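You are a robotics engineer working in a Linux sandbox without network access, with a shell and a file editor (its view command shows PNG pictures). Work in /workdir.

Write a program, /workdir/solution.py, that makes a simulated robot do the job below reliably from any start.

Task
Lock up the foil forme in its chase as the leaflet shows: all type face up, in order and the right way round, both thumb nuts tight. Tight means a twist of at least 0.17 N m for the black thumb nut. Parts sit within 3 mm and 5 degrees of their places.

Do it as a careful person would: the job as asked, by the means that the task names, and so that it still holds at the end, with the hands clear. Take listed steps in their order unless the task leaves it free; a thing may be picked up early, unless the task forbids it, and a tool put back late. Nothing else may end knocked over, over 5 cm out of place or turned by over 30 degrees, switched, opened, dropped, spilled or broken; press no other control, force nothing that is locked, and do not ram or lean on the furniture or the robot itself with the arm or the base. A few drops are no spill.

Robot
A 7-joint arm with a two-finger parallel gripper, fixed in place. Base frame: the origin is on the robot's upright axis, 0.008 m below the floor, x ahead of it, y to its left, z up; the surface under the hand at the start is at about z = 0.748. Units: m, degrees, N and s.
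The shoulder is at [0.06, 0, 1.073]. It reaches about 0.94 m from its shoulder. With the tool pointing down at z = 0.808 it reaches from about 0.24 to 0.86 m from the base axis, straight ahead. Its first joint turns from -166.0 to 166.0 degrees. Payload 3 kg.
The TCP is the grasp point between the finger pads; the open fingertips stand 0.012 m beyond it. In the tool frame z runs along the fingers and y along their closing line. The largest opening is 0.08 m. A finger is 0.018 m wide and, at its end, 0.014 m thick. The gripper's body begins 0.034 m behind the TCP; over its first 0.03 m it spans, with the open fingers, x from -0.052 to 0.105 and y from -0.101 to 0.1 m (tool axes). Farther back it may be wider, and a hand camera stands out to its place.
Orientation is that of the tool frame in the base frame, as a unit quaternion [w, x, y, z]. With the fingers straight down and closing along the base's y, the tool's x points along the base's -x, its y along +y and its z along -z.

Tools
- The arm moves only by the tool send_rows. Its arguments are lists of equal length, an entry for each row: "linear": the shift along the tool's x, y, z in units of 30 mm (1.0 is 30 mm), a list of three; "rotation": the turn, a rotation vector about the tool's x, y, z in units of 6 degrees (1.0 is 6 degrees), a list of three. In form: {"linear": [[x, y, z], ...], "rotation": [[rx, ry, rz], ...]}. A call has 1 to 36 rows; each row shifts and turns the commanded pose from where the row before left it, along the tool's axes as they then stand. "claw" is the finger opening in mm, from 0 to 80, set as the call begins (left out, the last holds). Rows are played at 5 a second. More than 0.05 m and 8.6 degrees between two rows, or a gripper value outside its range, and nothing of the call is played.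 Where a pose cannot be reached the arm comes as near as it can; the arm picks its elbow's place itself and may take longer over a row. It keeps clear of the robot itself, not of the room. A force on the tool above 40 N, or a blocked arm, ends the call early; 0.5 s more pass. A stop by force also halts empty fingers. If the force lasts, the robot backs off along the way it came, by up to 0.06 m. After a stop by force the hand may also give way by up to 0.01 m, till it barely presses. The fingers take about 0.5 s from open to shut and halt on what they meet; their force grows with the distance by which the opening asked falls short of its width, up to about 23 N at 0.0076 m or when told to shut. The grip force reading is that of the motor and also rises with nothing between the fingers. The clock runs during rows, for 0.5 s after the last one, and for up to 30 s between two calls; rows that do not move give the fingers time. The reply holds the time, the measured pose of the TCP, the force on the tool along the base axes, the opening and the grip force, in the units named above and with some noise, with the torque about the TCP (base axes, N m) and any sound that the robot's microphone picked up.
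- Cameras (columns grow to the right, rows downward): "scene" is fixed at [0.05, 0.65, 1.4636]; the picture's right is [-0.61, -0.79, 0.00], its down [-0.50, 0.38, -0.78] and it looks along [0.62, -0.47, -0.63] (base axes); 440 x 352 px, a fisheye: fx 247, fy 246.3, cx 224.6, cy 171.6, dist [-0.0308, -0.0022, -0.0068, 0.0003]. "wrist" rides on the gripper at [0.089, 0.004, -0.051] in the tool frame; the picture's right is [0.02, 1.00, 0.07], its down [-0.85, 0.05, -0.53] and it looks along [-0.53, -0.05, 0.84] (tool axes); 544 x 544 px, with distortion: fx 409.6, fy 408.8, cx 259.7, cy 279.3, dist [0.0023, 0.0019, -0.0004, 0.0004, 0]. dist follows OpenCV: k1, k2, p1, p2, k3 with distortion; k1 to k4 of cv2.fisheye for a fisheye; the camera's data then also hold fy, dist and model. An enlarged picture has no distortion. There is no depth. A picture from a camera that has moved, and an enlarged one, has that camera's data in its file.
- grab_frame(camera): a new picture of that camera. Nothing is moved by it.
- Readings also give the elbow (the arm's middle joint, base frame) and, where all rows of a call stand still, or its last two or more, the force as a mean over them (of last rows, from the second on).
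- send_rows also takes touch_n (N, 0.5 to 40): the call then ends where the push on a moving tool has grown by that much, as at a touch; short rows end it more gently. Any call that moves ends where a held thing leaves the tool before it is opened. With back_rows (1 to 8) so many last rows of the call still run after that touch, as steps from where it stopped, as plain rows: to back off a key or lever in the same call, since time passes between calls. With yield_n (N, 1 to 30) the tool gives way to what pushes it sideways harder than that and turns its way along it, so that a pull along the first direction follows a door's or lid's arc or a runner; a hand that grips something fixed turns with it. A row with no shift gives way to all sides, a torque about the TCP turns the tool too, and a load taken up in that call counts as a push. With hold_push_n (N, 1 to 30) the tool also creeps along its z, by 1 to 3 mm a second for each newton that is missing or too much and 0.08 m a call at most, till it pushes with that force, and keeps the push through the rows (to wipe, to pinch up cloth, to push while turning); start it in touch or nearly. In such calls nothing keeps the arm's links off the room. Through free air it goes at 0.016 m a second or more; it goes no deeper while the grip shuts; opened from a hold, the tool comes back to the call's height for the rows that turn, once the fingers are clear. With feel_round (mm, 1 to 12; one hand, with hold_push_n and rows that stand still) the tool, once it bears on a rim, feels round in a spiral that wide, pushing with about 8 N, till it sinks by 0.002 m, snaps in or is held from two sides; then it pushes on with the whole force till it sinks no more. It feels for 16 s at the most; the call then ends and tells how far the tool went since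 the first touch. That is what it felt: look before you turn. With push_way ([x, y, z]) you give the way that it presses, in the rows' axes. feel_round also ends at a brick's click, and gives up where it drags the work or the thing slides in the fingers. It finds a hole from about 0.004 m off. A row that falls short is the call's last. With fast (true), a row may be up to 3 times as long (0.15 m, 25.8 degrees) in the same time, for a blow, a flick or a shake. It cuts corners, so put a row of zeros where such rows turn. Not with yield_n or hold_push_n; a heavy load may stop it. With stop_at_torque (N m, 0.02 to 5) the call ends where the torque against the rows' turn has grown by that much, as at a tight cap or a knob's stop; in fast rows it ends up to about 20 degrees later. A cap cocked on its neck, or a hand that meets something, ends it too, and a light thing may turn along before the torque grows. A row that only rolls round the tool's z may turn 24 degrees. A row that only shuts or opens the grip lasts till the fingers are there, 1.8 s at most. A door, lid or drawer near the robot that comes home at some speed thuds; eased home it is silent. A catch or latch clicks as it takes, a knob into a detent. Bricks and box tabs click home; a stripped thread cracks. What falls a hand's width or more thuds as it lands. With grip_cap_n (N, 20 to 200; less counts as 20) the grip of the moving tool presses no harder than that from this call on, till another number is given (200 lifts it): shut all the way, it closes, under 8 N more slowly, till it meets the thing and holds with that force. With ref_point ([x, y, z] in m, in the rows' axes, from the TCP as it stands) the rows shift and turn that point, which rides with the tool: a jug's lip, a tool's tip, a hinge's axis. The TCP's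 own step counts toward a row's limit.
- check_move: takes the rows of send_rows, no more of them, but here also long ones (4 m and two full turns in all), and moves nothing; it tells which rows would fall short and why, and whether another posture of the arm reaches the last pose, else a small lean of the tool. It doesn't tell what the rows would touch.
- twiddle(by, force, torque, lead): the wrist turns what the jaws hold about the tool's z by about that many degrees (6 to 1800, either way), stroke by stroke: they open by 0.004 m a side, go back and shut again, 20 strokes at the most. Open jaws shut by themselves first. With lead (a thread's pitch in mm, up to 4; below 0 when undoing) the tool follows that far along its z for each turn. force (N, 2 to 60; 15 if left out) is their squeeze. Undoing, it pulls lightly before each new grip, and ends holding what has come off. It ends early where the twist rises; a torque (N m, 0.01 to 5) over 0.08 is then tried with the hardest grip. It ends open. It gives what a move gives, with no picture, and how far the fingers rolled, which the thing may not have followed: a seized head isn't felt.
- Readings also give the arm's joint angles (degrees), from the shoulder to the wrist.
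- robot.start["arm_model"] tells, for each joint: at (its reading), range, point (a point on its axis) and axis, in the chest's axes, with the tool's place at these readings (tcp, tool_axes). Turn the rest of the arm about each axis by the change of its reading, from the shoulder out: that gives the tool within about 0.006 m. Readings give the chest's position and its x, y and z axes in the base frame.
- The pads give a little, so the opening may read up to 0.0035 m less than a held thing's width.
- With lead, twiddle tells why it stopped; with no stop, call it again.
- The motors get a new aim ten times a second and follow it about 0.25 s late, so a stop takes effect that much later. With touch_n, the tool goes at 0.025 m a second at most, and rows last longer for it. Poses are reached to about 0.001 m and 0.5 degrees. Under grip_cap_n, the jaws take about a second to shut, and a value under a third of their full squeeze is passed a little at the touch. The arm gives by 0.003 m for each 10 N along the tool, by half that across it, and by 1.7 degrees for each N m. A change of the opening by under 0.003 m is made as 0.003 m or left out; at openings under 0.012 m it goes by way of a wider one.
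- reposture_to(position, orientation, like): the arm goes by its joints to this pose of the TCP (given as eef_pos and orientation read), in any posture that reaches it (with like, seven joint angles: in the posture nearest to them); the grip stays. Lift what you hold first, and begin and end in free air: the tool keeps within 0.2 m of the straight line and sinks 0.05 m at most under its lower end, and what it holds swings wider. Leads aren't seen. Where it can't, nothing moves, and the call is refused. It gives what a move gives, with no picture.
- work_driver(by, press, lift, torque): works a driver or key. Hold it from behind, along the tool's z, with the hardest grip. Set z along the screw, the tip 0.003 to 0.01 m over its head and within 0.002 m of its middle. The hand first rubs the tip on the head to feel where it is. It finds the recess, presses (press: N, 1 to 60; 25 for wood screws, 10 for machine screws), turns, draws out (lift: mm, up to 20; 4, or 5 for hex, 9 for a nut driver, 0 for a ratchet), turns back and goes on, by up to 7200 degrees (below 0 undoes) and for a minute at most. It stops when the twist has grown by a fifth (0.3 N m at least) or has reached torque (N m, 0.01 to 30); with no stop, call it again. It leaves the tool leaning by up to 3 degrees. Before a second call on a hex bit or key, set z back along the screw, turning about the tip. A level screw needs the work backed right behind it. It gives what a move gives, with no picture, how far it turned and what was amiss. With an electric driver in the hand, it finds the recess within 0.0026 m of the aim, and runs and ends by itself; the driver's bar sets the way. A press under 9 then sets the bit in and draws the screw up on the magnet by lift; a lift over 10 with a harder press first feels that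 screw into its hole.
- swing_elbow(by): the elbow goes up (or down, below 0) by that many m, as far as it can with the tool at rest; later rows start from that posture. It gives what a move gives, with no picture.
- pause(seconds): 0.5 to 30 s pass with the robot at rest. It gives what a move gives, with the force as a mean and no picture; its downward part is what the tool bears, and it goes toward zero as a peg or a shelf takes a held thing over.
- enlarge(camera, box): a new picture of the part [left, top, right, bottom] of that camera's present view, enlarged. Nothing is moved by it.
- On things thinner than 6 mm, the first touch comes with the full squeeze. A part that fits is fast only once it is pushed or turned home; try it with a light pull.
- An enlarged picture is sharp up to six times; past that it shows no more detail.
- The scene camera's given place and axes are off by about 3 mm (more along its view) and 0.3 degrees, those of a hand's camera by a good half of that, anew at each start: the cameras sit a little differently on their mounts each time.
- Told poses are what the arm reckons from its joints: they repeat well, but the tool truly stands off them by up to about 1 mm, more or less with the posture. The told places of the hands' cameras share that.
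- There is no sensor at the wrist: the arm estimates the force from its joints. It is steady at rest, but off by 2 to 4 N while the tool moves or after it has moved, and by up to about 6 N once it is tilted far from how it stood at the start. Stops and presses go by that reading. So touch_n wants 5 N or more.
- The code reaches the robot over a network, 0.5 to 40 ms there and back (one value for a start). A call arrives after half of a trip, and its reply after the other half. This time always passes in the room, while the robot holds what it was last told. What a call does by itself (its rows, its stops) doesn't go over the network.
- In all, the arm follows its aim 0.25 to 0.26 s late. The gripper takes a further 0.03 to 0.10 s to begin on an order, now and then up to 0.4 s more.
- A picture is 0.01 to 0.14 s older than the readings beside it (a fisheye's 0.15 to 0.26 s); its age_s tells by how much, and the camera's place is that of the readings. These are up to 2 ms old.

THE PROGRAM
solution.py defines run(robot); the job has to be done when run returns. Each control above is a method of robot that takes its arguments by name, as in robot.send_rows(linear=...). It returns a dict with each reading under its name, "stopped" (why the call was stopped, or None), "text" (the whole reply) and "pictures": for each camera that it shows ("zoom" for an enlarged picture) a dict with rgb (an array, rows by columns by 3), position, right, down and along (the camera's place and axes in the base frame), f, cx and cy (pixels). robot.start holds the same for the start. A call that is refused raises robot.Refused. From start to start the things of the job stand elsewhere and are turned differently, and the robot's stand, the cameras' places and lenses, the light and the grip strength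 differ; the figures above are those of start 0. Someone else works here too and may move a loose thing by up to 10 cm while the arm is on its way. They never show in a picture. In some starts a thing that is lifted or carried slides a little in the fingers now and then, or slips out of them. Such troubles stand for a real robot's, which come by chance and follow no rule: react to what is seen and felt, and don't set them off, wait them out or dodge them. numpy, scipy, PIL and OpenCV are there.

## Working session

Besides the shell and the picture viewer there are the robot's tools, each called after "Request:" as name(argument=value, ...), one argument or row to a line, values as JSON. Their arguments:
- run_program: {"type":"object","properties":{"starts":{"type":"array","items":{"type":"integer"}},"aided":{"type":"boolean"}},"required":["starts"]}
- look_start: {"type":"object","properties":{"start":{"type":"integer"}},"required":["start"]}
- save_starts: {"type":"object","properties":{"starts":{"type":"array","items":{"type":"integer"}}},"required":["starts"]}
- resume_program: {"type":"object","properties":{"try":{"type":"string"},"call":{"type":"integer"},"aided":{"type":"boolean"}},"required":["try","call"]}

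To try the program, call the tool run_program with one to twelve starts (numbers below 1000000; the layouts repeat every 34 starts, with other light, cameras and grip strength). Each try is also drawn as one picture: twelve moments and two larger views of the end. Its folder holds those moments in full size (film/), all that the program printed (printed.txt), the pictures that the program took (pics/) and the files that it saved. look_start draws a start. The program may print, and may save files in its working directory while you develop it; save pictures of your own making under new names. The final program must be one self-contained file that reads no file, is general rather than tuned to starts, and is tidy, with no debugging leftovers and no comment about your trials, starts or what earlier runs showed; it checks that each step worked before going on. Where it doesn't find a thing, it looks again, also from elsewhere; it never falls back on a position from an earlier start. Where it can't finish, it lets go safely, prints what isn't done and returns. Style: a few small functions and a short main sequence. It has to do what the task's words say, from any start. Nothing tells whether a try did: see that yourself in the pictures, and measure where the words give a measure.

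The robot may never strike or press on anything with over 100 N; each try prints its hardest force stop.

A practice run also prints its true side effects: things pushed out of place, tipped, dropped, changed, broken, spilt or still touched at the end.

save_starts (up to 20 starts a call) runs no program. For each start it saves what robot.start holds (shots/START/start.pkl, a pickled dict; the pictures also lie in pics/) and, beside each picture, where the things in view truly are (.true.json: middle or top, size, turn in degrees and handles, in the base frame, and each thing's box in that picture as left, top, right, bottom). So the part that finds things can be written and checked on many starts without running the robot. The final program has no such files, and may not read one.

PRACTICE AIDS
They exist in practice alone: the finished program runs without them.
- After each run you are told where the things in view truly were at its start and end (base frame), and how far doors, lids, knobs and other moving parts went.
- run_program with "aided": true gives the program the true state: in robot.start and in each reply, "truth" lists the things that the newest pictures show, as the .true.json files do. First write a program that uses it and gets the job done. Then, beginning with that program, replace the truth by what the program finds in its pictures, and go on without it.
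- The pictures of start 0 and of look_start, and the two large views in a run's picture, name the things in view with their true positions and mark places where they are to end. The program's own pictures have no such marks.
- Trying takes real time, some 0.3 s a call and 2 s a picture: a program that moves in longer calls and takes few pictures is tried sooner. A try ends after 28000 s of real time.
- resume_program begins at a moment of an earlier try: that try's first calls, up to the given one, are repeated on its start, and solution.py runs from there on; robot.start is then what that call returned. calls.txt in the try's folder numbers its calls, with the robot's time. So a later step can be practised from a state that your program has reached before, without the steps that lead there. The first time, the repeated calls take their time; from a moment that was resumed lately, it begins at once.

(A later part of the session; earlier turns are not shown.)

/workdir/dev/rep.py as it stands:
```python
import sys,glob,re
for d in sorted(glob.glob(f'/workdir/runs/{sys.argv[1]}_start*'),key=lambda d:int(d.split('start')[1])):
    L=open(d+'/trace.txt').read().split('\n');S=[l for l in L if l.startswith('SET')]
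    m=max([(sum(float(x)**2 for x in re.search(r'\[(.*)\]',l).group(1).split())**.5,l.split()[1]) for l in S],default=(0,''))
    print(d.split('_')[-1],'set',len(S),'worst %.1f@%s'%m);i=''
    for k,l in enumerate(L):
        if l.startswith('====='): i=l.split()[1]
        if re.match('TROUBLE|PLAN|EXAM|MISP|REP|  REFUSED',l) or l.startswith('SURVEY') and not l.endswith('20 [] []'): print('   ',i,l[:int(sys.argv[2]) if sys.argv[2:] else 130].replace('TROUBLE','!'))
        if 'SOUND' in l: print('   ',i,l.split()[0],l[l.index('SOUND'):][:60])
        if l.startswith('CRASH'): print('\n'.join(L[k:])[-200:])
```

Request:
run_program(
  starts=[0,2,3,6,9,10,11,12,13,14,15,16],
  aided=true,
)

```text
start 0: the program ran to its end; ended at 1139 s after 622 calls; force stops 0; side effects: none; picture: runs/027_start0/film.png
truly, at the start (base frame, m): steel chase middle [0.563, 0.357, 0.761], turned -51.0 degrees; red head furniture middle [0.762, -0.006, 0.754], turned -69.0 degrees; beech reglet middle [0.795, 0.272, 0.754], turned -33.0 degrees; green furniture middle [0.221, 0.766, 0.754], turned 96.0 degrees; green furniture middle [0.522, 0.61, 0.754], turned 104.0 degrees; brass rule middle [0.428, 0.738, 0.759], turned -111.0 degrees; brass rule middle [0.499, 0.178, 0.759], turned -55.0 degrees; peace character type middle [0.277, 0.485, 0.759], turned -17.0 degrees; level character type middle [0.742, 0.191, 0.759], turned 62.0 degrees; enter character type middle [0.658, 0.187, 0.759], turned 59.0 degrees; exit character type middle [0.298, 0.573, 0.759], turned 110.0 degrees; flower ornament middle [0.357, 0.622, 0.759], turned 134.0 degrees; figure seven type middle [0.899, 0.131, 0.759], turned 159.0 degrees; figure two type middle [0.707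, 0.429, 0.759], turned 149.0 degrees; figure nought type middle [0.378, 0.443, 0.759], turned -56.0 degrees; figure two type middle [0.578, 0.138, 0.759], turned 143.0 degrees
truly, at the end (base frame, m): steel chase middle [0.563, 0.357, 0.761], turned -51.0 degrees; red head furniture middle [0.762, -0.006, 0.754], turned -69.0 degrees; beech reglet middle [0.795, 0.272, 0.754], turned -33.0 degrees; green furniture middle [0.221, 0.766, 0.754], turned 96.0 degrees; green furniture middle [0.522, 0.61, 0.754], turned 104.0 degrees; brass rule middle [0.428, 0.738, 0.759], turned -111.0 degrees; brass rule middle [0.672, 0.099, 0.759], turned -172.0 degrees; peace character type middle [0.277, 0.485, 0.759], turned -17.0 degrees; level character type middle [0.742, 0.191, 0.759], turned 62.0 degrees; enter character type middle [0.658, 0.187, 0.759], turned 59.0 degrees; exit character type middle [0.298, 0.573, 0.759], turned 110.0 degrees; flower ornament middle [0.357, 0.622, 0.759], turned 134.0 degrees; figure two type middle [0.486, 0.506, 0.759], turned -46.0 degrees; figure nought type middle [0.378, 0.443, 0.759], turned -56.0 degrees; figure two type middle [0.578, 0.138, 0.759], turned 143.0 degrees; flower ornament middle [0.459, 0.596, 0.759], turned 157.0 degrees

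start 2: the program ran to its end; ended at 1001 s after 543 calls; force stops 0; side effects: none; picture: runs/027_start2/film.png
truly, at the start (base frame, m): steel chase middle [0.585, 0.116, 0.76], turned -81.0 degrees; red head furniture middle [0.673, -0.25, 0.753], turned -55.0 degrees; beech reglet middle [0.542, -0.377, 0.753], turned -79.0 degrees; green furniture middle [0.666, 0.646, 0.753], turned 134.0 degrees; green furniture middle [0.515, 0.631, 0.753], turned 2.0 degrees; brass rule middle [0.681, 0.304, 0.759], turned -175.0 degrees; brass rule middle [0.463, -0.08, 0.759], turned 152.0 degrees; peace character type middle [0.703, 0.454, 0.759], turned -33.0 degrees; level character type middle [0.545, -0.172, 0.759], turned -52.0 degrees; enter character type middle [0.424, 0.354, 0.759], turned -56.0 degrees; exit character type middle [0.665, -0.111, 0.759], turned 30.0 degrees; flower ornament middle [0.42, 0.18, 0.759], turned -166.0 degrees; figure seven type middle [0.602, 0.459, 0.759], turned -125.0 degrees; figure two type middle [0.427, -0.344, 0.759], turned 94.0 degrees; figure nought type middle [0.477, -0.146, 0.759], turned 16.0 degrees; figure two type middle [0.533, 0.373, 0.759], turned 152.0 degrees
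truly, at the end (base frame, m): steel chase middle [0.585, 0.116, 0.76], turned -81.0 degrees; red head furniture middle [0.673, -0.25, 0.753], turned -55.0 degrees; beech reglet middle [0.542, -0.377, 0.753], turned -79.0 degrees; green furniture middle [0.666, 0.646, 0.753], turned 134.0 degrees; green furniture middle [0.515, 0.631, 0.753], turned 2.0 degrees; brass rule middle [0.709, 0.262, 0.759], turned 119.0 degrees; brass rule middle [0.463, -0.08, 0.759], turned 152.0 degrees; peace character type middle [0.703, 0.454, 0.759], turned -33.0 degrees; level character type middle [0.545, -0.172, 0.759], turned -52.0 degrees; enter character type middle [0.424, 0.354, 0.759], turned -56.0 degrees; exit character type middle [0.665, -0.111, 0.759], turned 30.0 degrees; flower ornament middle [0.42, 0.179, 0.759], turned -168.0 degrees; figure seven type middle [0.602, 0.459, 0.759], turned -125.0 degrees; figure two type middle [0.427, -0.344, 0.759], turned 94.0 degrees; figure nought type middle [0.477, -0.146, 0.759], turned 16.0 degrees; figure two type middle [0.533, 0.373, 0.759], turned 152.0 degrees

start 3: the program ran to its end; ended at 750 s after 393 calls; force stops 0; side effects: none; picture: runs/027_start3/film.png
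truly, at the start (base frame, m): steel chase middle [0.597, 0.232, 0.756], turned -65.0 degrees; red head furniture middle [0.597, 0.584, 0.749], turned 69.0 degrees; beech reglet middle [0.406, 0.693, 0.749], turned 164.0 degrees; green furniture middle [0.788, -0.097, 0.749], turned -71.0 degrees; green furniture middle [0.685, -0.254, 0.749], turned -10.0 degrees; brass rule middle [0.534, 0.435, 0.755], turned -55.0 degrees; brass rule middle [0.517, -0.111, 0.755], turned -170.0 degrees; peace character type middle [0.453, 0.518, 0.755], turned -61.0 degrees; level character type middle [0.635, -0.101, 0.755], turned 170.0 degrees; enter character type middle [0.575, -0.275, 0.755], turned 144.0 degrees; exit character type middle [0.709, -0.124, 0.755], turned -86.0 degrees; flower ornament middle [0.627, -0.037, 0.755], turned -168.0 degrees; figure seven type middle [0.458, 0.332, 0.755], turned 59.0 degrees; figure two type middle [0.589, -0.155, 0.755], turned -23.0 degrees; figure nought type middle [0.456, 0.403, 0.755], turned -89.0 degrees; figure two type middle [0.314, 0.511, 0.755], turned 115.0 degrees
truly, at the end (base frame, m): steel chase middle [0.597, 0.232, 0.756], turned -65.0 degrees; red head furniture middle [0.497, 0.052, 0.749], turned 104.0 degrees; beech reglet middle [0.406, 0.693, 0.749], turned 164.0 degrees; green furniture middle [0.788, -0.097, 0.749], turned -71.0 degrees; green furniture middle [0.685, -0.254, 0.749], turned -10.0 degrees; brass rule middle [0.534, 0.435, 0.755], turned -55.0 degrees; brass rule middle [0.525, -0.179, 0.755], turned 155.0 degrees; peace character type middle [0.453, 0.518, 0.755], turned -61.0 degrees; level character type middle [0.635, -0.101, 0.755], turned 170.0 degrees; enter character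 type middle [0.575, -0.275, 0.755], turned 144.0 degrees; exit character type middle [0.709, -0.124, 0.755], turned -86.0 degrees; flower ornament middle [0.627, -0.037, 0.755], turned -168.0 degrees; figure seven type middle [0.458, 0.332, 0.755], turned 59.0 degrees; figure two type middle [0.589, -0.155, 0.755], turned -23.0 degrees; figure nought type middle [0.456, 0.403, 0.755], turned -89.0 degrees; figure two type middle [0.314, 0.511, 0.755], turned 115.0 degrees

start 6: the program ran to its end; ended at 942 s after 483 calls; force stops 0; side effects: none; picture: runs/027_start6/film.png
truly, at the start (base frame, m): steel chase middle [0.522, 0.367, 0.746], turned -48.0 degrees; red head furniture middle [0.868, 0.073, 0.739], turned 133.0 degrees; beech reglet middle [0.275, 0.782, 0.739], turned -117.0 degrees; green furniture middle [0.523, 0.6, 0.739], turned 29.0 degrees; green furniture middle [0.643, -0.039, 0.739], turned -145.0 degrees; brass rule middle [0.365, 0.677, 0.745], turned -52.0 degrees; brass rule middle [0.647, 0.44, 0.745], turned 122.0 degrees; peace character type middle [0.647, 0.192, 0.745], turned 119.0 degrees; level character type middle [0.189, 0.615, 0.745], turned -171.0 degrees; enter character type middle [0.262, 0.617, 0.745], turned 151.0 degrees; exit character type middle [0.34, 0.572, 0.745], turned -138.0 degrees; flower ornament middle [0.238, 0.461, 0.745], turned -104.0 degrees; figure seven type middle [0.587, 0.21, 0.745], turned -124.0 degrees; figure two type middle [0.337, 0.503, 0.745], turned -172.0 degrees; figure nought type middle [0.606, 0.034, 0.745], turned -163.0 degrees; figure two type middle [0.595, 0.11, 0.745], turned 24.0 degrees
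truly, at the end (base frame, m): steel chase middle [0.522, 0.367, 0.746], turned -48.0 degrees; beech reglet middle [0.275, 0.782, 0.739], turned -117.0 degrees; green furniture middle [0.523, 0.6, 0.739], turned 29.0 degrees; green furniture middle [0.397, 0.472, 0.739], turned 37.0 degrees; brass rule middle [0.383, 0.645, 0.745], turned -11.0 degrees; brass rule middle [0.647, 0.44, 0.745], turned 122.0 degrees; peace character type middle [0.647, 0.192, 0.745], turned 119.0 degrees; level character type middle [0.189, 0.615, 0.745], turned -171.0 degrees; enter character type middle [0.262, 0.617, 0.745], turned 151.0 degrees; exit character type middle [0.335, 0.568, 0.745], turned -144.0 degrees; flower ornament middle [0.238, 0.461, 0.745], turned -104.0 degrees; figure seven type middle [0.587, 0.21, 0.745], turned -124.0 degrees; figure two type middle [0.337, 0.503, 0.745], turned -172.0 degrees; figure nought type middle [0.606, 0.034, 0.745], turned -163.0 degrees; figure two type middle [0.595, 0.11, 0.745], turned 24.0 degrees; flower ornament middle [0.539, 0.113, 0.745], turned 176.0 degrees

start 9: the program ran to its end; ended at 1765 s after 1008 calls; force stops 0; side effects: none; picture: runs/027_start9/film.png
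truly, at the start (base frame, m): steel chase middle [0.402, 0.408, 0.762], turned 166.0 degrees; red head furniture middle [0.714, 0.254, 0.755], turned 15.0 degrees; beech reglet middle [0.28, 0.637, 0.755], turned -115.0 degrees; green furniture middle [-0.024, 0.595, 0.755], turned -124.0 degrees; green furniture middle [0.621, 0.084, 0.755], turned -77.0 degrees; brass rule middle [0.133, 0.728, 0.76], turned -23.0 degrees; brass rule middle [0.713, 0.374, 0.76], turned -54.0 degrees; peace character type middle [0.584, 0.209, 0.76], turned -20.0 degrees; level character type middle [0.196, 0.451, 0.76], turned 119.0 degrees; enter character type middle [0.752, 0.17, 0.76], turned -25.0 degrees; exit character type middle [0.07, 0.586, 0.76], turned 78.0 degrees; flower ornament middle [0.228, 0.527, 0.76], turned -28.0 degrees; figure seven type middle [0.529, 0.269, 0.76], turned -149.0 degrees; figure two type middle [0.136, 0.411, 0.76], turned 33.0 degrees; figure nought type middle [0.639, 0.303, 0.76], turned 44.0 degrees; figure two type middle [0.13, 0.541, 0.76], turned 11.0 degrees
truly, at the end (base frame, m): steel chase middle [0.402, 0.408, 0.762], turned 166.0 degrees; red head furniture middle [0.41, 0.325, 0.763], turned 166.0 degrees; beech reglet middle [0.426, 0.386, 0.763], turned -14.0 degrees; green furniture middle [0.344, 0.407, 0.763], turned 76.0 degrees; green furniture middle [0.44, 0.444, 0.763], turned -14.0 degrees; brass rule middle [0.414, 0.34, 0.768], turned -14.0 degrees; brass rule middle [0.436, 0.427, 0.768], turned 166.0 degrees; peace character type middle [0.472, 0.349, 0.768], turned 166.0 degrees; level character type middle [0.437, 0.358, 0.768], turned 166.0 degrees; enter character type middle [0.402, 0.367, 0.768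], turned 166.0 degrees; exit character type middle [0.367, 0.376, 0.768], turned 166.0 degrees; flower ornament middle [0.375, 0.421, 0.768], turned -14.0 degrees; figure seven type middle [0.463, 0.398, 0.768], turned 166.0 degrees; figure two type middle [0.441, 0.404, 0.768], turned 166.0 degrees; figure nought type middle [0.42, 0.409, 0.768], turned 166.0 degrees; figure two type middle [0.399, 0.415, 0.768], turned 166.0 degrees

start 10: the program ran to its end; ended at 2135 s after 1296 calls; force stops 0; side effects: none; picture: runs/027_start10/film.png
truly, at the start (base frame, m): steel chase middle [0.431, -0.348, 0.747], turned -45.0 degrees; red head furniture middle [0.726, -0.222, 0.74], turned -125.0 degrees; beech reglet middle [0.751, -0.094, 0.74], turned -56.0 degrees; green furniture middle [0.292, -0.558, 0.74], turned 43.0 degrees; green furniture middle [0.135, -0.658, 0.74], turned 136.0 degrees; brass rule middle [0.655, -0.152, 0.746], turned -39.0 degrees; brass rule middle [0.392, -0.623, 0.746], turned -166.0 degrees; peace character type middle [0.659, -0.029, 0.746], turned 171.0 degrees; level character type middle [0.538, -0.073, 0.746], turned -58.0 degrees; enter character type middle [0.276, -0.499, 0.746], turned 153.0 degrees; exit character type middle [0.278, -0.651, 0.746], turned -53.0 degrees; flower ornament middle [0.466, -0.143, 0.746], turned -131.0 degrees; figure seven type middle [0.55, -0.153, 0.746], turned 134.0 degrees; figure two type middle [0.172, -0.549, 0.746], turned -115.0 degrees; figure nought type middle [0.092, -0.549, 0.746], turned 28.0 degrees; figure two type middle [0.643, -0.205, 0.746], turned -129.0 degrees
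truly, at the end (base frame, m): steel chase middle [0.429, -0.347, 0.747], turned -45.0 degrees; red head furniture middle [0.465, -0.271, 0.748], turned -45.0 degrees; beech reglet middle [0.42, -0.316, 0.748], turned 135.0 degrees; green furniture middle [0.479, -0.376, 0.748], turned 45.0 degrees; green furniture middle [0.378, -0.359, 0.748], turned 135.0 degrees; brass rule middle [0.454, -0.282, 0.754], turned 135.0 degrees; brass rule middle [0.391, -0.346, 0.754], turned -45.0 degrees; peace character type middle [0.399, -0.261, 0.754], turned -45.0 degrees; level character type middle [0.424, -0.287, 0.754], turned -45.0 degrees; enter character type middle [0.45, -0.312, 0.754], turned -45.0 degrees; exit character type middle [0.476, -0.337, 0.754], turned -45.0 degrees; flower ornament middle [0.447, -0.372, 0.754], turned 135.0 degrees; figure seven type middle [0.382, -0.308, 0.754], turned -45.0 degrees; figure two type middle [0.429, -0.354, 0.754], turned -45.0 degrees; figure nought type middle [0.413, -0.339, 0.754], turned -45.0 degrees; figure two type middle [0.398, -0.324, 0.754], turned -45.0 degrees

start 11: the program ran to its end; ended at 2144 s after 1206 calls; force stops 0; side effects: none; picture: runs/027_start11/film.png
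truly, at the start (base frame, m): steel chase middle [0.573, 0.329, 0.746], turned -55.0 degrees; red head furniture middle [0.552, 0.676, 0.739], turned -72.0 degrees; beech reglet middle [0.402, 0.664, 0.739], turned -7.0 degrees; green furniture middle [0.872, 0.145, 0.739], turned -68.0 degrees; green furniture middle [0.726, -0.131, 0.739], turned -52.0 degrees; brass rule middle [0.683, 0.552, 0.744], turned 122.0 degrees; brass rule middle [0.807, 0.287, 0.744], turned 24.0 degrees; peace character type middle [0.705, 0.157, 0.744], turned -142.0 degrees; level character type middle [0.802, -0.031, 0.744], turned 0.0 degrees; enter character type middle [0.62, 0.015, 0.744], turned -68.0 degrees; exit character type middle [0.422, 0.483, 0.744], turned 44.0 degrees; flower ornament middle [0.35, 0.434, 0.744], turned 162.0 degrees; figure seven type middle [0.729, 0.055, 0.744], turned 125.0 degrees; figure two type middle [0.355, 0.569, 0.744], turned -102.0 degrees; figure nought type middle [0.678, 0.101, 0.744], turned 152.0 degrees; figure two type middle [0.549, 0.55, 0.744], turned 16.0 degrees
truly, at the end (base frame, m): steel chase middle [0.574, 0.329, 0.746], turned -55.0 degrees; red head furniture middle [0.623, 0.397, 0.747], turned 125.0 degrees; beech reglet middle [0.571, 0.361, 0.747], turned 125.0 degrees; green furniture middle [0.619, 0.292, 0.747], turned 35.0 degrees; green furniture middle [0.522, 0.327, 0.747], turned 125.0 degrees; brass rule middle [0.536, 0.337, 0.752], turned -55.0 degrees; brass rule middle [0.61, 0.389, 0.752], turned 125.0 degrees; peace character type middle [0.559, 0.419, 0.752], turned -55.0 degrees; level character type middle [0.58, 0.39, 0.752], turned -55.0 degrees; enter character type middle [0.601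, 0.36, 0.752], turned -55.0 degrees; exit character type middle [0.622, 0.331, 0.752], turned -55.0 degrees; flower ornament middle [0.587, 0.302, 0.752], turned -55.0 degrees; figure seven type middle [0.535, 0.376, 0.752], turned -55.0 degrees; figure two type middle [0.547, 0.358, 0.752], turned -55.0 degrees; figure nought type middle [0.56, 0.34, 0.752], turned -55.0 degrees; figure two type middle [0.573, 0.322, 0.752], turned -55.0 degrees

start 12: the program ran to its end; ended at 1922 s after 1106 calls; force stops 0; side effects: none; picture: runs/027_start12/film.png
truly, at the start (base frame, m): steel chase middle [0.413, 0.49, 0.752], turned -37.0 degrees; red head furniture middle [-0.02, 0.74, 0.745], turned -90.0 degrees; beech reglet middle [0.247, 0.833, 0.745], turned -179.0 degrees; green furniture middle [0.508, 0.606, 0.745], turned -36.0 degrees; green furniture middle [0.71, 0.228, 0.745], turned -123.0 degrees; brass rule middle [0.338, 0.659, 0.75], turned 57.0 degrees; brass rule middle [0.573, 0.64, 0.75], turned 154.0 degrees; peace character type middle [0.584, 0.284, 0.75], turned -10.0 degrees; level character type middle [0.528, 0.222, 0.75], turned -28.0 degrees; enter character type middle [0.08, 0.728, 0.75], turned -148.0 degrees; exit character type middle [0.647, 0.35, 0.75], turned -117.0 degrees; flower ornament middle [0.082, 0.59, 0.75], turned -81.0 degrees; figure seven type middle [0.149, 0.671, 0.75], turned -76.0 degrees; figure two type middle [0.24, 0.621, 0.75], turned -77.0 degrees; figure nought type middle [0.226, 0.538, 0.75], turned -113.0 degrees; figure two type middle [0.549, 0.421, 0.75], turned -125.0 degrees
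truly, at the end (base frame, m): steel chase middle [0.413, 0.49, 0.752], turned -37.0 degrees; red head furniture middle [0.439, 0.57, 0.753], turned 143.0 degrees; beech reglet middle [0.401, 0.519, 0.753], turned -37.0 degrees; green furniture middle [0.468, 0.468, 0.753], turned -127.0 degrees; green furniture middle [0.364, 0.471, 0.753], turned 143.0 degrees; brass rule middle [0.43, 0.558, 0.758], turned -37.0 degrees; brass rule middle [0.375, 0.486, 0.758], turned -37.0 degrees; peace character type middle [0.372, 0.571, 0.758], turned -37.0 degrees; level character type middle [0.401, 0.549, 0.758], turned -37.0 degrees; enter character type middle [0.429, 0.528, 0.758], turned -37.0 degrees; exit character type middle [0.458, 0.506, 0.758], turned -37.0 degrees; flower ornament middle [0.434, 0.468, 0.758], turned 143.0 degrees; figure seven type middle [0.362, 0.523, 0.758], turned -37.0 degrees; figure two type middle [0.379, 0.509, 0.758], turned -37.0 degrees; figure nought type middle [0.397, 0.496, 0.758], turned 143.0 degrees; figure two type middle [0.414, 0.483, 0.758], turned -37.0 degrees

start 13: the program ran to its end; ended at 1860 s after 1069 calls; force stops 0; side effects: none; picture: runs/027_start13/film.png
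truly, at the start (base frame, m): steel chase middle [0.552, 0.473, 0.748], turned 128.0 degrees; red head furniture middle [0.77, 0.254, 0.741], turned -84.0 degrees; beech reglet middle [0.291, 0.83, 0.741], turned 124.0 degrees; green furniture middle [0.171, 0.787, 0.741], turned 42.0 degrees; green furniture middle [0.773, -0.022, 0.741], turned -3.0 degrees; brass rule middle [0.427, 0.773, 0.747], turned -73.0 degrees; brass rule middle [0.66, 0.274, 0.747], turned 143.0 degrees; peace character type middle [0.38, 0.278, 0.747], turned -123.0 degrees; level character type middle [0.212, 0.57, 0.747], turned -123.0 degrees; enter character type middle [0.351, 0.586, 0.747], turned 28.0 degrees; exit character type middle [0.735, 0.164, 0.747], turned -174.0 degrees; flower ornament middle [0.474, 0.096, 0.747], turned 86.0 degrees; figure seven type middle [0.251, 0.619, 0.747], turned -71.0 degrees; figure two type middle [0.3, 0.71, 0.747], turned -80.0 degrees; figure nought type middle [0.565, 0.143, 0.747], turned -89.0 degrees; figure two type middle [0.315, 0.517, 0.747], turned -126.0 degrees
truly, at the end (base frame, m): steel chase middle [0.552, 0.473, 0.748], turned 128.0 degrees; red head furniture middle [0.507, 0.402, 0.749], turned -52.0 degrees; beech reglet middle [0.557, 0.441, 0.749], turned -52.0 degrees; green furniture middle [0.505, 0.507, 0.749], turned -142.0 degrees; green furniture middle [0.604, 0.478, 0.749], turned -52.0 degrees; brass rule middle [0.59, 0.467, 0.755], turned -52.0 degrees; brass rule middle [0.519, 0.412, 0.755], turned 128.0 degrees; peace character type middle [0.571, 0.384, 0.755], turned 128.0 degrees; level character type middle [0.549, 0.412, 0.755], turned 128.0 degrees; enter character type middle [0.527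, 0.441, 0.755], turned 128.0 degrees; exit character type middle [0.505, 0.469, 0.755], turned 128.0 degrees; flower ornament middle [0.538, 0.5, 0.755], turned 128.0 degrees; figure seven type middle [0.594, 0.428, 0.755], turned 128.0 degrees; figure two type middle [0.553, 0.48, 0.755], turned 128.0 degrees; figure nought type middle [0.567, 0.463, 0.755], turned -52.0 degrees; figure two type middle [0.58, 0.445, 0.755], turned 128.0 degrees

start 14: the program ran to its end; ended at 2309 s after 1452 calls; force stops 1, the hardest at 40 N; side effects: none; picture: runs/027_start14/film.png
truly, at the start (base frame, m): steel chase middle [0.394, 0.475, 0.743], turned -50.0 degrees; red head furniture middle [0.67, 0.465, 0.736], turned -11.0 degrees; beech reglet middle [0.827, 0.223, 0.736], turned 90.0 degrees; green furniture middle [0.319, 0.723, 0.736], turned 14.0 degrees; green furniture middle [0.33, 0.645, 0.736], turned -148.0 degrees; brass rule middle [0.075, 0.839, 0.742], turned 145.0 degrees; brass rule middle [0.529, 0.575, 0.742], turned 142.0 degrees; peace character type middle [0.2, 0.444, 0.742], turned 53.0 degrees; level character type middle [0.14, 0.532, 0.742], turned 110.0 degrees; enter character type middle [0.488, 0.307, 0.742], turned 37.0 degrees; exit character type middle [0.567, 0.201, 0.742], turned 138.0 degrees; flower ornament middle [0.52, 0.378, 0.742], turned -27.0 degrees; figure seven type middle [0.226, 0.634, 0.742], turned 148.0 degrees; figure nought type middle [0.089, 0.641, 0.742], turned -67.0 degrees; figure two type middle [0.672, 0.366, 0.742], turned -26.0 degrees; flower ornament middle [0.206, 0.576, 0.742], turned -2.0 degrees
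truly, at the end (base frame, m): steel chase middle [0.394, 0.475, 0.743], turned -49.0 degrees; red head furniture middle [0.436, 0.548, 0.744], turned 131.0 degrees; beech reglet middle [0.388, 0.507, 0.744], turned 131.0 degrees; green furniture middle [0.319, 0.723, 0.736], turned 14.0 degrees; green furniture middle [0.33, 0.645, 0.736], turned -148.0 degrees; brass rule middle [0.352, 0.473, 0.75], turned -49.0 degrees; brass rule middle [0.425, 0.538, 0.75], turned -49.0 degrees; peace character type middle [0.371, 0.563, 0.75], turned -49.0 degrees; level character type middle [0.395, 0.536, 0.75], turned -49.0 degrees; enter character type middle [0.418, 0.509, 0.75], turned -49.0 degrees; exit character type middle [0.441, 0.481, 0.75], turned -49.0 degrees; flower ornament middle [0.41, 0.448, 0.75], turned 131.0 degrees; figure seven type middle [0.351, 0.518, 0.75], turned -49.0 degrees; figure two type middle [0.365, 0.501, 0.75], turned -49.0 degrees; figure nought type middle [0.379, 0.485, 0.75], turned 131.0 degrees; figure two type middle [0.394, 0.468, 0.75], turned -49.0 degrees
The forme is not locked up: the fingers missed the rule; still to be set: rule, green, green, quoin, quoin, nut, nut

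start 15: the program ran to its end; ended at 1753 s after 991 calls; force stops 0; side effects: none; picture: runs/027_start15/film.png
truly, at the start (base frame, m): steel chase middle [0.397, 0.394, 0.752], turned -54.0 degrees; red head furniture middle [0.65, 0.134, 0.745], turned -52.0 degrees; beech reglet middle [0.693, 0.265, 0.745], turned -87.0 degrees; green furniture middle [0.124, 0.782, 0.745], turned -110.0 degrees; green furniture middle [0.526, 0.511, 0.745], turned -39.0 degrees; brass rule middle [0.28, 0.719, 0.751], turned 5.0 degrees; brass rule middle [0.572, 0.314, 0.751], turned -143.0 degrees; peace character type middle [0.475, 0.178, 0.751], turned -8.0 degrees; level character type middle [0.56, -0.029, 0.751], turned -169.0 degrees; enter character type middle [0.192, 0.41, 0.751], turned -157.0 degrees; exit character type middle [0.594, 0.047, 0.751], turned 132.0 degrees; flower ornament middle [0.546, 0.116, 0.751], turned -102.0 degrees; figure seven type middle [0.176, 0.52, 0.751], turned 55.0 degrees; figure two type middle [0.286, 0.508, 0.751], turned 66.0 degrees; figure nought type middle [0.39, 0.583, 0.751], turned 145.0 degrees; figure two type middle [0.316, 0.584, 0.751], turned -136.0 degrees
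truly, at the end (base frame, m): steel chase middle [0.397, 0.394, 0.752], turned -54.0 degrees; red head furniture middle [0.445, 0.463, 0.753], turned 126.0 degrees; beech reglet middle [0.394, 0.426, 0.753], turned -54.0 degrees; green furniture middle [0.345, 0.39, 0.753], turned -54.0 degrees; green furniture middle [0.443, 0.357, 0.753], turned 36.0 degrees; brass rule middle [0.36, 0.401, 0.759], turned -54.0 degrees; brass rule middle [0.433, 0.453, 0.759], turned 126.0 degrees; peace character type middle [0.381, 0.484, 0.759], turned -54.0 degrees; level character type middle [0.402, 0.455, 0.759], turned -54.0 degrees; enter character type middle [0.424, 0.425, 0.759], turned -54.0 degrees; exit character type middle [0.445, 0.396, 0.759], turned -54.0 degrees; flower ornament middle [0.342, 0.46, 0.759], turned -54.0 degrees; figure seven type middle [0.357, 0.44, 0.759], turned -54.0 degrees; figure two type middle [0.37, 0.422, 0.759], turned -54.0 degrees; figure nought type middle [0.383, 0.405, 0.759], turned -54.0 degrees; figure two type middle [0.396, 0.387, 0.759], turned -54.0 degrees
The forme is not locked up: the reglet has left its place

start 16: the program ran to its end; ended at 2950 s after 1799 calls; force stops 0; side effects: none; picture: runs/027_start16/film.png
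truly, at the start (base frame, m): steel chase middle [0.471, 0.475, 0.753], turned -48.0 degrees; beech reglet middle [0.536, 0.691, 0.746], turned -89.0 degrees; green furniture middle [0.712, 0.333, 0.746], turned -25.0 degrees; green furniture middle [0.756, 0.08, 0.746], turned -69.0 degrees; brass rule middle [0.329, 0.719, 0.752], turned -14.0 degrees; brass rule middle [0.673, 0.582, 0.752], turned 115.0 degrees; peace character type middle [0.662, 0.148, 0.752], turned -38.0 degrees; level character type middle [0.282, 0.521, 0.752], turned 104.0 degrees; enter character type middle [0.689, 0.246, 0.752], turned 102.0 degrees; exit character type middle [0.206, 0.623, 0.752], turned -119.0 degrees; flower ornament middle [0.317, 0.636, 0.752], turned -98.0 degrees; figure seven type middle [0.354, 0.593, 0.752], turned -29.0 degrees; figure two type middle [0.54, 0.332, 0.752], turned 131.0 degrees; figure two type middle [0.559, 0.274, 0.752], turned -108.0 degrees; flower ornament middle [0.625, 0.555, 0.752], turned 136.0 degrees; wedge quoin middle [0.35, 0.402, 0.746], turned -43.0 degrees
truly, at the end (base frame, m): steel chase middle [0.471, 0.475, 0.753], turned -48.0 degrees; red head furniture middle [0.511, 0.548, 0.754], turned 132.0 degrees; beech reglet middle [0.465, 0.506, 0.754], turned 132.0 degrees; green furniture middle [0.521, 0.444, 0.754], turned -138.0 degrees; green furniture middle [0.42, 0.466, 0.754], turned 132.0 degrees; brass rule middle [0.5, 0.538, 0.76], turned 132.0 degrees; brass rule middle [0.433, 0.478, 0.76], turned 132.0 degrees; peace character type middle [0.446, 0.563, 0.76], turned -48.0 degrees; level character type middle [0.47, 0.536, 0.76], turned -48.0 degrees; enter character type middle [0.494, 0.509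, 0.76], turned -48.0 degrees; exit character type middle [0.519, 0.482, 0.76], turned -48.0 degrees; flower ornament middle [0.488, 0.449, 0.76], turned -48.0 degrees; figure seven type middle [0.426, 0.517, 0.76], turned -48.0 degrees; figure two type middle [0.441, 0.501, 0.76], turned -48.0 degrees; figure nought type middle [0.456, 0.484, 0.76], turned -48.0 degrees; figure two type middle [0.471, 0.468, 0.76], turned -48.0 degrees
```

```bash
cd /workdir; python dev/rep.py 027 95 | sed 's/array//; s/the held thing left the tool.*/LOST/; s/  */ /g' | grep -v "EXAM.*face \[0 0 1\] lean 0 z 0 moved [0-5] " | cut -c1-100
```

```text
start0 set 0 worst 0.0@
 REP DROP rule 0 45
 SURVEY 80 19 ['rule'] []
 EXAM 107 rule 1.06 face [ 0 -1 0] lean 0 z 0 moved 14 chase 66 [(90, ([-0.89, 1.06, -0.3
 PLAN turnings rule tilts 30 -60
 ! 112 tidy_up/carry_over/pick/go row 3: LOST
 SURVEY 180 19 ['rule'] []
 EXAM 205 rule 1.08 face [0 1 0] lean 0 z 0 moved 2 chase 65 [(90, ([-0.38, 1.39, -0.37]))
 PLAN turnings rule tilts 30 -60
 PLAN lifts rule tilts -0 -0
 PLAN turnings rule tilts 66 -24
 REP DROP two 50 0
 SURVEY 337 19 ['two'] []
 EXAM 361 two 1.01 face [ 0 -1 0] lean 0 z 8 moved 43 chase -41 [(90, ([-0.65, 1.29, -0.3
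 PLAN lifts two tilts -15 -15
 ! 366 shift_part/carry_over/pick/go row 4: LOST
 SURVEY 434 19 ['two'] []
 EXAM 458 two 1.02 face [ 0 -1 0] lean 0 z 8 moved 7 chase -42 [(90, ([-0.94, 1.25, -0.37
 PLAN lifts two tilts -0 -0
 EXAM 493 two 1.02 face [ 0 -1 0] lean 0 z 0 moved 2 chase 48 [(90, ([-0.86, 0.37, -0.37]
 PLAN turnings two tilts -24 41
 REP DROP nut 0 0
 SURVEY 585 20 [] [('nut', ([-107.09, -48.77, 8. ]))]
 EXAM 599 nut 0.99 face [0 0 1] lean 4 z 18 moved 11 chase -8 []
 PLAN lifts nut tilts -3 -0
 REP DONE
start2 set 0 worst 0.0@
 ! 9 drop/travel/go row 3: LOST
 SURVEY 77 19 ['rule'] []
 EXAM 101 rule 1.14 face [ 0 0 -1] lean 0 z 0 moved 42 chase 21 [(177, ([ 1.16, 1.7 , -0.
 PLAN turnings rule tilts -24 66
 PLAN lifts rule tilts -0 -0
 PLAN turnings rule tilts 66 -24
 REP DROP nut 50 0
 ! 233 drop/travel/go row 3: LOST
 SURVEY 301 19 ['quoin'] []
 EXAM 313 quoin None []
 EXAM 325 quoin None []
 ! 325 retry/rc/recover/tidy_up the quoin is not to be found
 SURVEY 392 19 ['quoin'] []
 EXAM 404 quoin None []
 EXAM 416 quoin None []
 ! 416 retry/rc/recover/tidy_up the quoin is not to be found
 SURVEY 483 19 ['quoin'] []
 EXAM 507 quoin 0.72 face [0 1 0] lean 0 z 0 moved 11 chase 287 []
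 PLAN turnings quoin tilts -24 38
 EXAM 543 quoin 1.00 face [0 0 1] lean 0 z 0 moved 7 chase 290 []
 REP DONE
start3 set 0 worst 0.0@
 REP sag 27 0 24.0
 REP sag 40 0 25.0
 REP sag 54 27 86.0
 REP DROP rule 0 45
 SURVEY 119 19 ['rule'] []
 EXAM 149 rule 1.06 face [ 0 -1 0] lean 0 z 0 moved 43 chase 169 [(90, ([0.67, 0.61, 1.02]
 PLAN turnings rule tilts 36 -54
 PLAN lifts rule tilts -0 -0
 PLAN turnings rule tilts 72 -18
 REP DROP red 0 50
 SURVEY 264 20 [] [('red', ([-47.17, -80.33, 8. ]))]
 EXAM 276 red 0.98 face [0 0 1] lean 8 z 17 moved 9 chase -21 [(173, ([0.17, 0.71, 1.01]))]
 PLAN lifts red tilts -8 -0
 REP DROP nut 50 0
 SURVEY 357 20 [] [('nut', ([-23.48, 57.29, 8. ]))]
 EXAM 369 nut 0.96 face [0 0 1] lean 0 z 8 moved 0 chase -44 []
 PLAN lifts nut tilts -0 -0
 REP DONE
start6 set 0 worst 0.0@
 REP sag 27 0 24.0
 REP sag 40 0 24.0
 REP sag 54 0 24.0
 REP DROP quoin 0 50
 SURVEY 91 20 [] [('quoin', ([ -2.11, -70.29, 8. ]))]
 EXAM 115 quoin 0.90 face [0 0 1] lean 13 z 16 moved 8 chase -29 []
 PLAN lifts quoin tilts -10 -0
 REP DROP rule 0 50
 SURVEY 230 19 ['rule'] []
 EXAM 254 rule 1.11 face [0 1 0] lean 0 z 0 moved 32 chase 180 [(90, ([-0.64, -1.18, 0.18]
 PLAN turnings rule tilts -24 66
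 PLAN lifts rule tilts -0 -0
 PLAN turnings rule tilts 72 -18
 REP DROP green 0 50
 SURVEY 366 20 [] [('green', ([-30.11, 78.78, 8. ]))]
 EXAM 379 green 1.13 face [0 0 1] lean 7 z 17 moved 10 chase -27 [(173, ([ 0.45, -1.1 , -0.
 PLAN lifts green tilts -7 -0
 385 SOUND thud
 ! 385 carry_over/put_down/travel/go row 7: LOST
 EXAM 438 green 1.10 face [ 0 -1 0] lean 10 z 12 moved 19 chase 33 [(89, ([ 0.64, -0.23, -
 PLAN turnings green tilts -20 60
 PLAN lifts green tilts -0 -0
 PLAN turnings green tilts 72 -18
 REP DONE
start9 set 20 worst 1.3@12
 3 ! 199 fetch/pick the fingers missed the level
 13 PLAN lifts rule tilts -30 -30
 15 MISPLACED [14, 0]
 16 MISPLACED [14]
start10 set 20 worst 1.3@9
 1 ! 172 seat/look_at_set/see the rule is not where it was thought to be
 1 SURVEY 218 20 [] [('rule', ([-27.51, 55.26, 8. ]))]
 1 EXAM 242 rule 0.88 face [0 0 1] lean 0 z 8 moved 1 chase -46 [(0, ([-1.14, 0.4 , -0.83]))
 1 MISPLACED [2, 1]
 1 ! 260 close_up/seat/push_home/push there is no room to push the rule
 2 ! 279 seat/look_at_set/see the rule is not where it was thought to be
 16 ! 886 lay_in the quoin did not get down to the floor
 16 ! 967 lay_in the quoin did not get down to the floor
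 19 MISPLACED [15]
start11 set 20 worst 1.1@7
 0 PLAN lifts red tilts -15 -15
 13 PLAN drag rule
 13 ! 582 <genexpr>/make_room/shift_part/see the rule is not where it was thought to be
 13 SURVEY 649 19 ['rule'] []
 13 EXAM 669 rule 1.15 face [ 0 -1 0] lean 0 z 0 moved 5 chase 116 [(90, ([1.12, 0.03, 0.54])
 13 PLAN drag rule
 13 EXAM 700 rule 1.09 face [ 0 -1 0] lean 0 z 0 moved 8 chase 74 [(90, ([0.7 , 0.5 , 0.54]))
 13 PLAN turnings rule tilts -18 72
 13 PLAN lifts rule tilts -0 -0
 13 PLAN turnings rule tilts 66 -24
 15 PLAN drag green
 17 PLAN lifts quoin tilts 30 30
start12 set 20 worst 1.2@2
 2 ! 167 fetch/pick the fingers missed the peace
 6 PLAN drag reglet
 8 ! 425 fetch/see_chase the chase is no longer where it was
 13 PLAN drag rule
 13 PLAN lifts rule tilts -15 -15
start13 set 20 worst 1.4@14
 6 PLAN drag reglet
 13 PLAN lifts rule tilts -15 -15
 17 MISPLACED [14, 0]
 17 ! 779 lay_in the quoin did not get down to the floor
 17 MISPLACED [14]
 19 MISPLACED [14]
start14 set 13 worst 1.3@4
 13 PLAN lifts rule tilts -15 -15
 13 ! 601 seat/look_at_set/see the rule is not where it was thought to be
 13 SURVEY 641 20 [] [('rule', ([-26.06, -32.87, 8. ]))]
 13 EXAM 666 rule 0.90 face [0 0 1] lean 0 z 8 moved 0 chase -69 [(0, ([ 0.12, -0.02, -0.75]))
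 13 MISPLACED [14, 13]
 13 ! 697 close_up/seat/look_at_set/see the rule is not where it was thought to be
 13 ! 700 close_up/seat/push_home/push there is no room to push the rule
 13 ! 703 seat/push_home/push there is no room to push the rule
 13 EXAM 756 rule None []
 13 ! 774 close_up/misplaced/see the rule is not where it was thought to be
 13 ! 775 close_up/misplaced/see the rule is not where it was thought to be
 13 MISPLACED [15, 14, 13]
 13 ! 778 close_up/seat/look_at_set/see the rule is not where it was thought to be
 13 ! 781 close_up/seat/look_at_set/see the rule is not where it was thought to be
 13 ! 784 close_up/seat/push_home/push there is no room to push the rule
 13 ! 787 seat/push_home/push there is no room to push the rule
 13 SURVEY 827 20 ['rule', 'green'] []
 13 EXAM 852 rule 0.70 face [0 0 1] lean 26 z 28 moved 26 chase -70 [(0, ([ 3.57, 5.32, 18.13
 13 PLAN lifts rule tilts -0 -0
 13 ! 871 make_room/shift_part/carry_over/pick the fingers missed the rule
 13 EXAM 936 rule 0.70 face [0 0 1] lean 26 z 28 moved 26 chase -70 [(0, ([ 3.7 , 5.12, 18.37
 13 EXAM 960 rule 0.72 face [ 0 0 -1] lean 30 z 28 moved 1 chase -70 [(0, ([ 3.99, 5. , 18.
 13 PLAN lifts rule tilts 0 0
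 13 ! 966 make_room/shift_part/carry_over/pick the fingers missed the rule
 13 SURVEY 1006 20 [] [('rule', ([-25.57, -33.33, 8. ]))]
 13 EXAM 1032 rule 0.88 face [0 0 1] lean 5 z 9 moved 1 chase -69 [(0, ([-0.36, -0.37, 0.14])
 13 EXAM 1056 rule 0.72 face [0 0 1] lean 30 z 28 moved 1 chase -70 [(0, ([ 4.21, 4.89, 18.18
 13 EXAM 1081 rule 0.72 face [ 0 0 -1] lean 29 z 28 moved 1 chase -70 [(0, ([ 3.25, 5.84, 17
 13 PLAN lifts rule tilts 0 0
 13 ! 1087 make_room/shift_part/carry_over/pick the fingers missed the rule
 13 SURVEY 1127 20 [] [('rule', ([-25.85, -33.07, 8. ]))]
 13 EXAM 1152 rule 0.90 face [0 0 1] lean 0 z 8 moved 0 chase -69 [(0, ([ 0.26, 0.17, -0.75])
 13 EXAM 1176 rule 0.71 face [0 0 1] lean 28 z 28 moved 1 chase -70 [(0, ([ 3.57, 5.37, 17.9 
 13 EXAM 1200 rule 0.70 face [ 0 0 -1] lean 30 z 29 moved 20 chase -70 [(0, ([ 4.28, 5.08, 1
 13 PLAN lifts rule tilts -0 -0
 13 ! 1206 make_room/shift_part/carry_over/pick the fingers missed the rule
 13 SURVEY 1246 20 [] [('rule', ([-25.07, -33.17, 8. ]))]
 13 EXAM 1271 rule 0.89 face [0 0 1] lean 0 z 8 moved 1 chase -68 [(0, ([-0.25, -0.18, -0.75])
 13 EXAM 1295 rule 0.72 face [0 0 1] lean 29 z 28 moved 1 chase -70 [(0, ([ 3.08, 5.89, 18.04
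 13 EXAM 1320 rule 0.69 face [0 1 0] lean 35 z 26 moved 13 chase -70 [(0, ([ 2.71, 4.63, 11.1
 13 PLAN lifts rule tilts -0 -0
 13 ! 1327 make_room/shift_part/carry_over/pick the fingers missed the rule
 13 SURVEY 1367 20 [] [('rule', ([-25.76, -33.61, 8. ]))]
 13 EXAM 1393 rule 0.90 face [0 0 1] lean 0 z 8 moved 0 chase -69 [(0, ([ 0.17, -0.11, -0.75])
 13 EXAM 1418 rule 0.73 face [0 1 0] lean 26 z 28 moved 4 chase -74 [(0, ([ 4.28, 6.59, 14.14
 13 EXAM 1444 rule 0.68 face [0 0 1] lean 30 z 27 moved 18 chase -80 [(0, ([ 3.37, 4.78, 16.4
 13 PLAN lifts rule tilts 26 30
 13 ! 1451 make_room/shift_part/carry_over/pick the fingers missed the rule
 13 ! 1451 the fingers missed the rule; still to be set: rule, green, green, quoin, quoin, n
start15 set 20 worst 1.2@6
 14 ! 583 fit/edge_marks/edge_profiles the reglet is out of sight
 14 MISPLACED [6]
 14 ! 593 close_up/seat the reglet does not go home
 15 ! 639 fit/edge_marks/edge_profiles the reglet is out of sight
 15 MISPLACED [6]
 15 ! 650 close_up/seat the reglet does not go home
 15 PLAN drag green
 15 PLAN lifts green tilts 15 15
 16 MISPLACED [6]
 16 ! 728 close_up/seat the reglet does not go home
 17 ! 754 fit/edge_marks/edge_profiles the reglet is out of sight
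 17 MISPLACED [6]
 17 ! 768 close_up/seat the reglet does not go home
 19 ! 974 fit/edge_marks/edge_profiles the reglet is out of sight
 19 MISPLACED [6]
 19 ! 990 check_forme the reglet has left its place
start16 set 20 worst 1.4@14
 6 PLAN lifts reglet tilts -0 -0
 9 ! 391 fetch/travel/go row 12: LOST
 9 SURVEY 432 20 [] [('two', ([ 8.44, -38.72, 8. ]))]
 9 EXAM 457 two 0.96 face [0 0 1] lean 0 z 8 moved 1 chase -63 [(0, ([ 0.2 , -0.43, -0.86]))]
 9 PLAN lifts two tilts -0 -0
 13 PLAN drag rule
 13 ! 664 <genexpr>/make_room/shift_part/see the rule is not where it was thought to be
 13 SURVEY 731 19 ['rule'] []
 13 EXAM 747 rule 1.18 face [0 1 0] lean 0 z 0 moved 8 chase 115 [(90, ([0.46, 0.72, 0.49]))]
 13 PLAN drag rule
 13 EXAM 774 rule 1.12 face [0 1 0] lean 0 z 0 moved 14 chase 99 [(90, ([0.98, 0.52, 0.49]))]
 13 PLAN drag rule
 13 EXAM 805 rule 1.13 face [ 0 -1 0] lean 0 z 0 moved 13 chase 92 [(90, ([1.33, 0.77, 0.49])
 13 PLAN turnings rule tilts -24 66
 13 PLAN lifts rule tilts -0 -0
 13 ! 822 carry_over/put_down/travel/go row 5: LOST
 13 SURVEY 881 19 ['rule'] []
 13 EXAM 905 rule 1.01 face [ 0 0 -1] lean 0 z 0 moved 99 chase 53 []
 13 PLAN turnings rule tilts -24 66
 13 PLAN turnings rule tilts -48 42
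 13 EXAM 950 rule 1.01 face [0 0 1] lean 0 z 0 moved 23 chase 149 [(0, ([ 0.68, 0.09, -0.86])
 14 ! 1029 fetch/travel/go row 14: LOST
 16 ! 1212 fetch/pick/go row 6: LOST
 16 ! 1306 fetch/pick/go row 8: the force on the tool changed by as much as was asked; the co
 17 ! 1435 lay_in the quoin did not get down to the floor
 18 ! 1523 fetch/pick/go row 5: LOST
```

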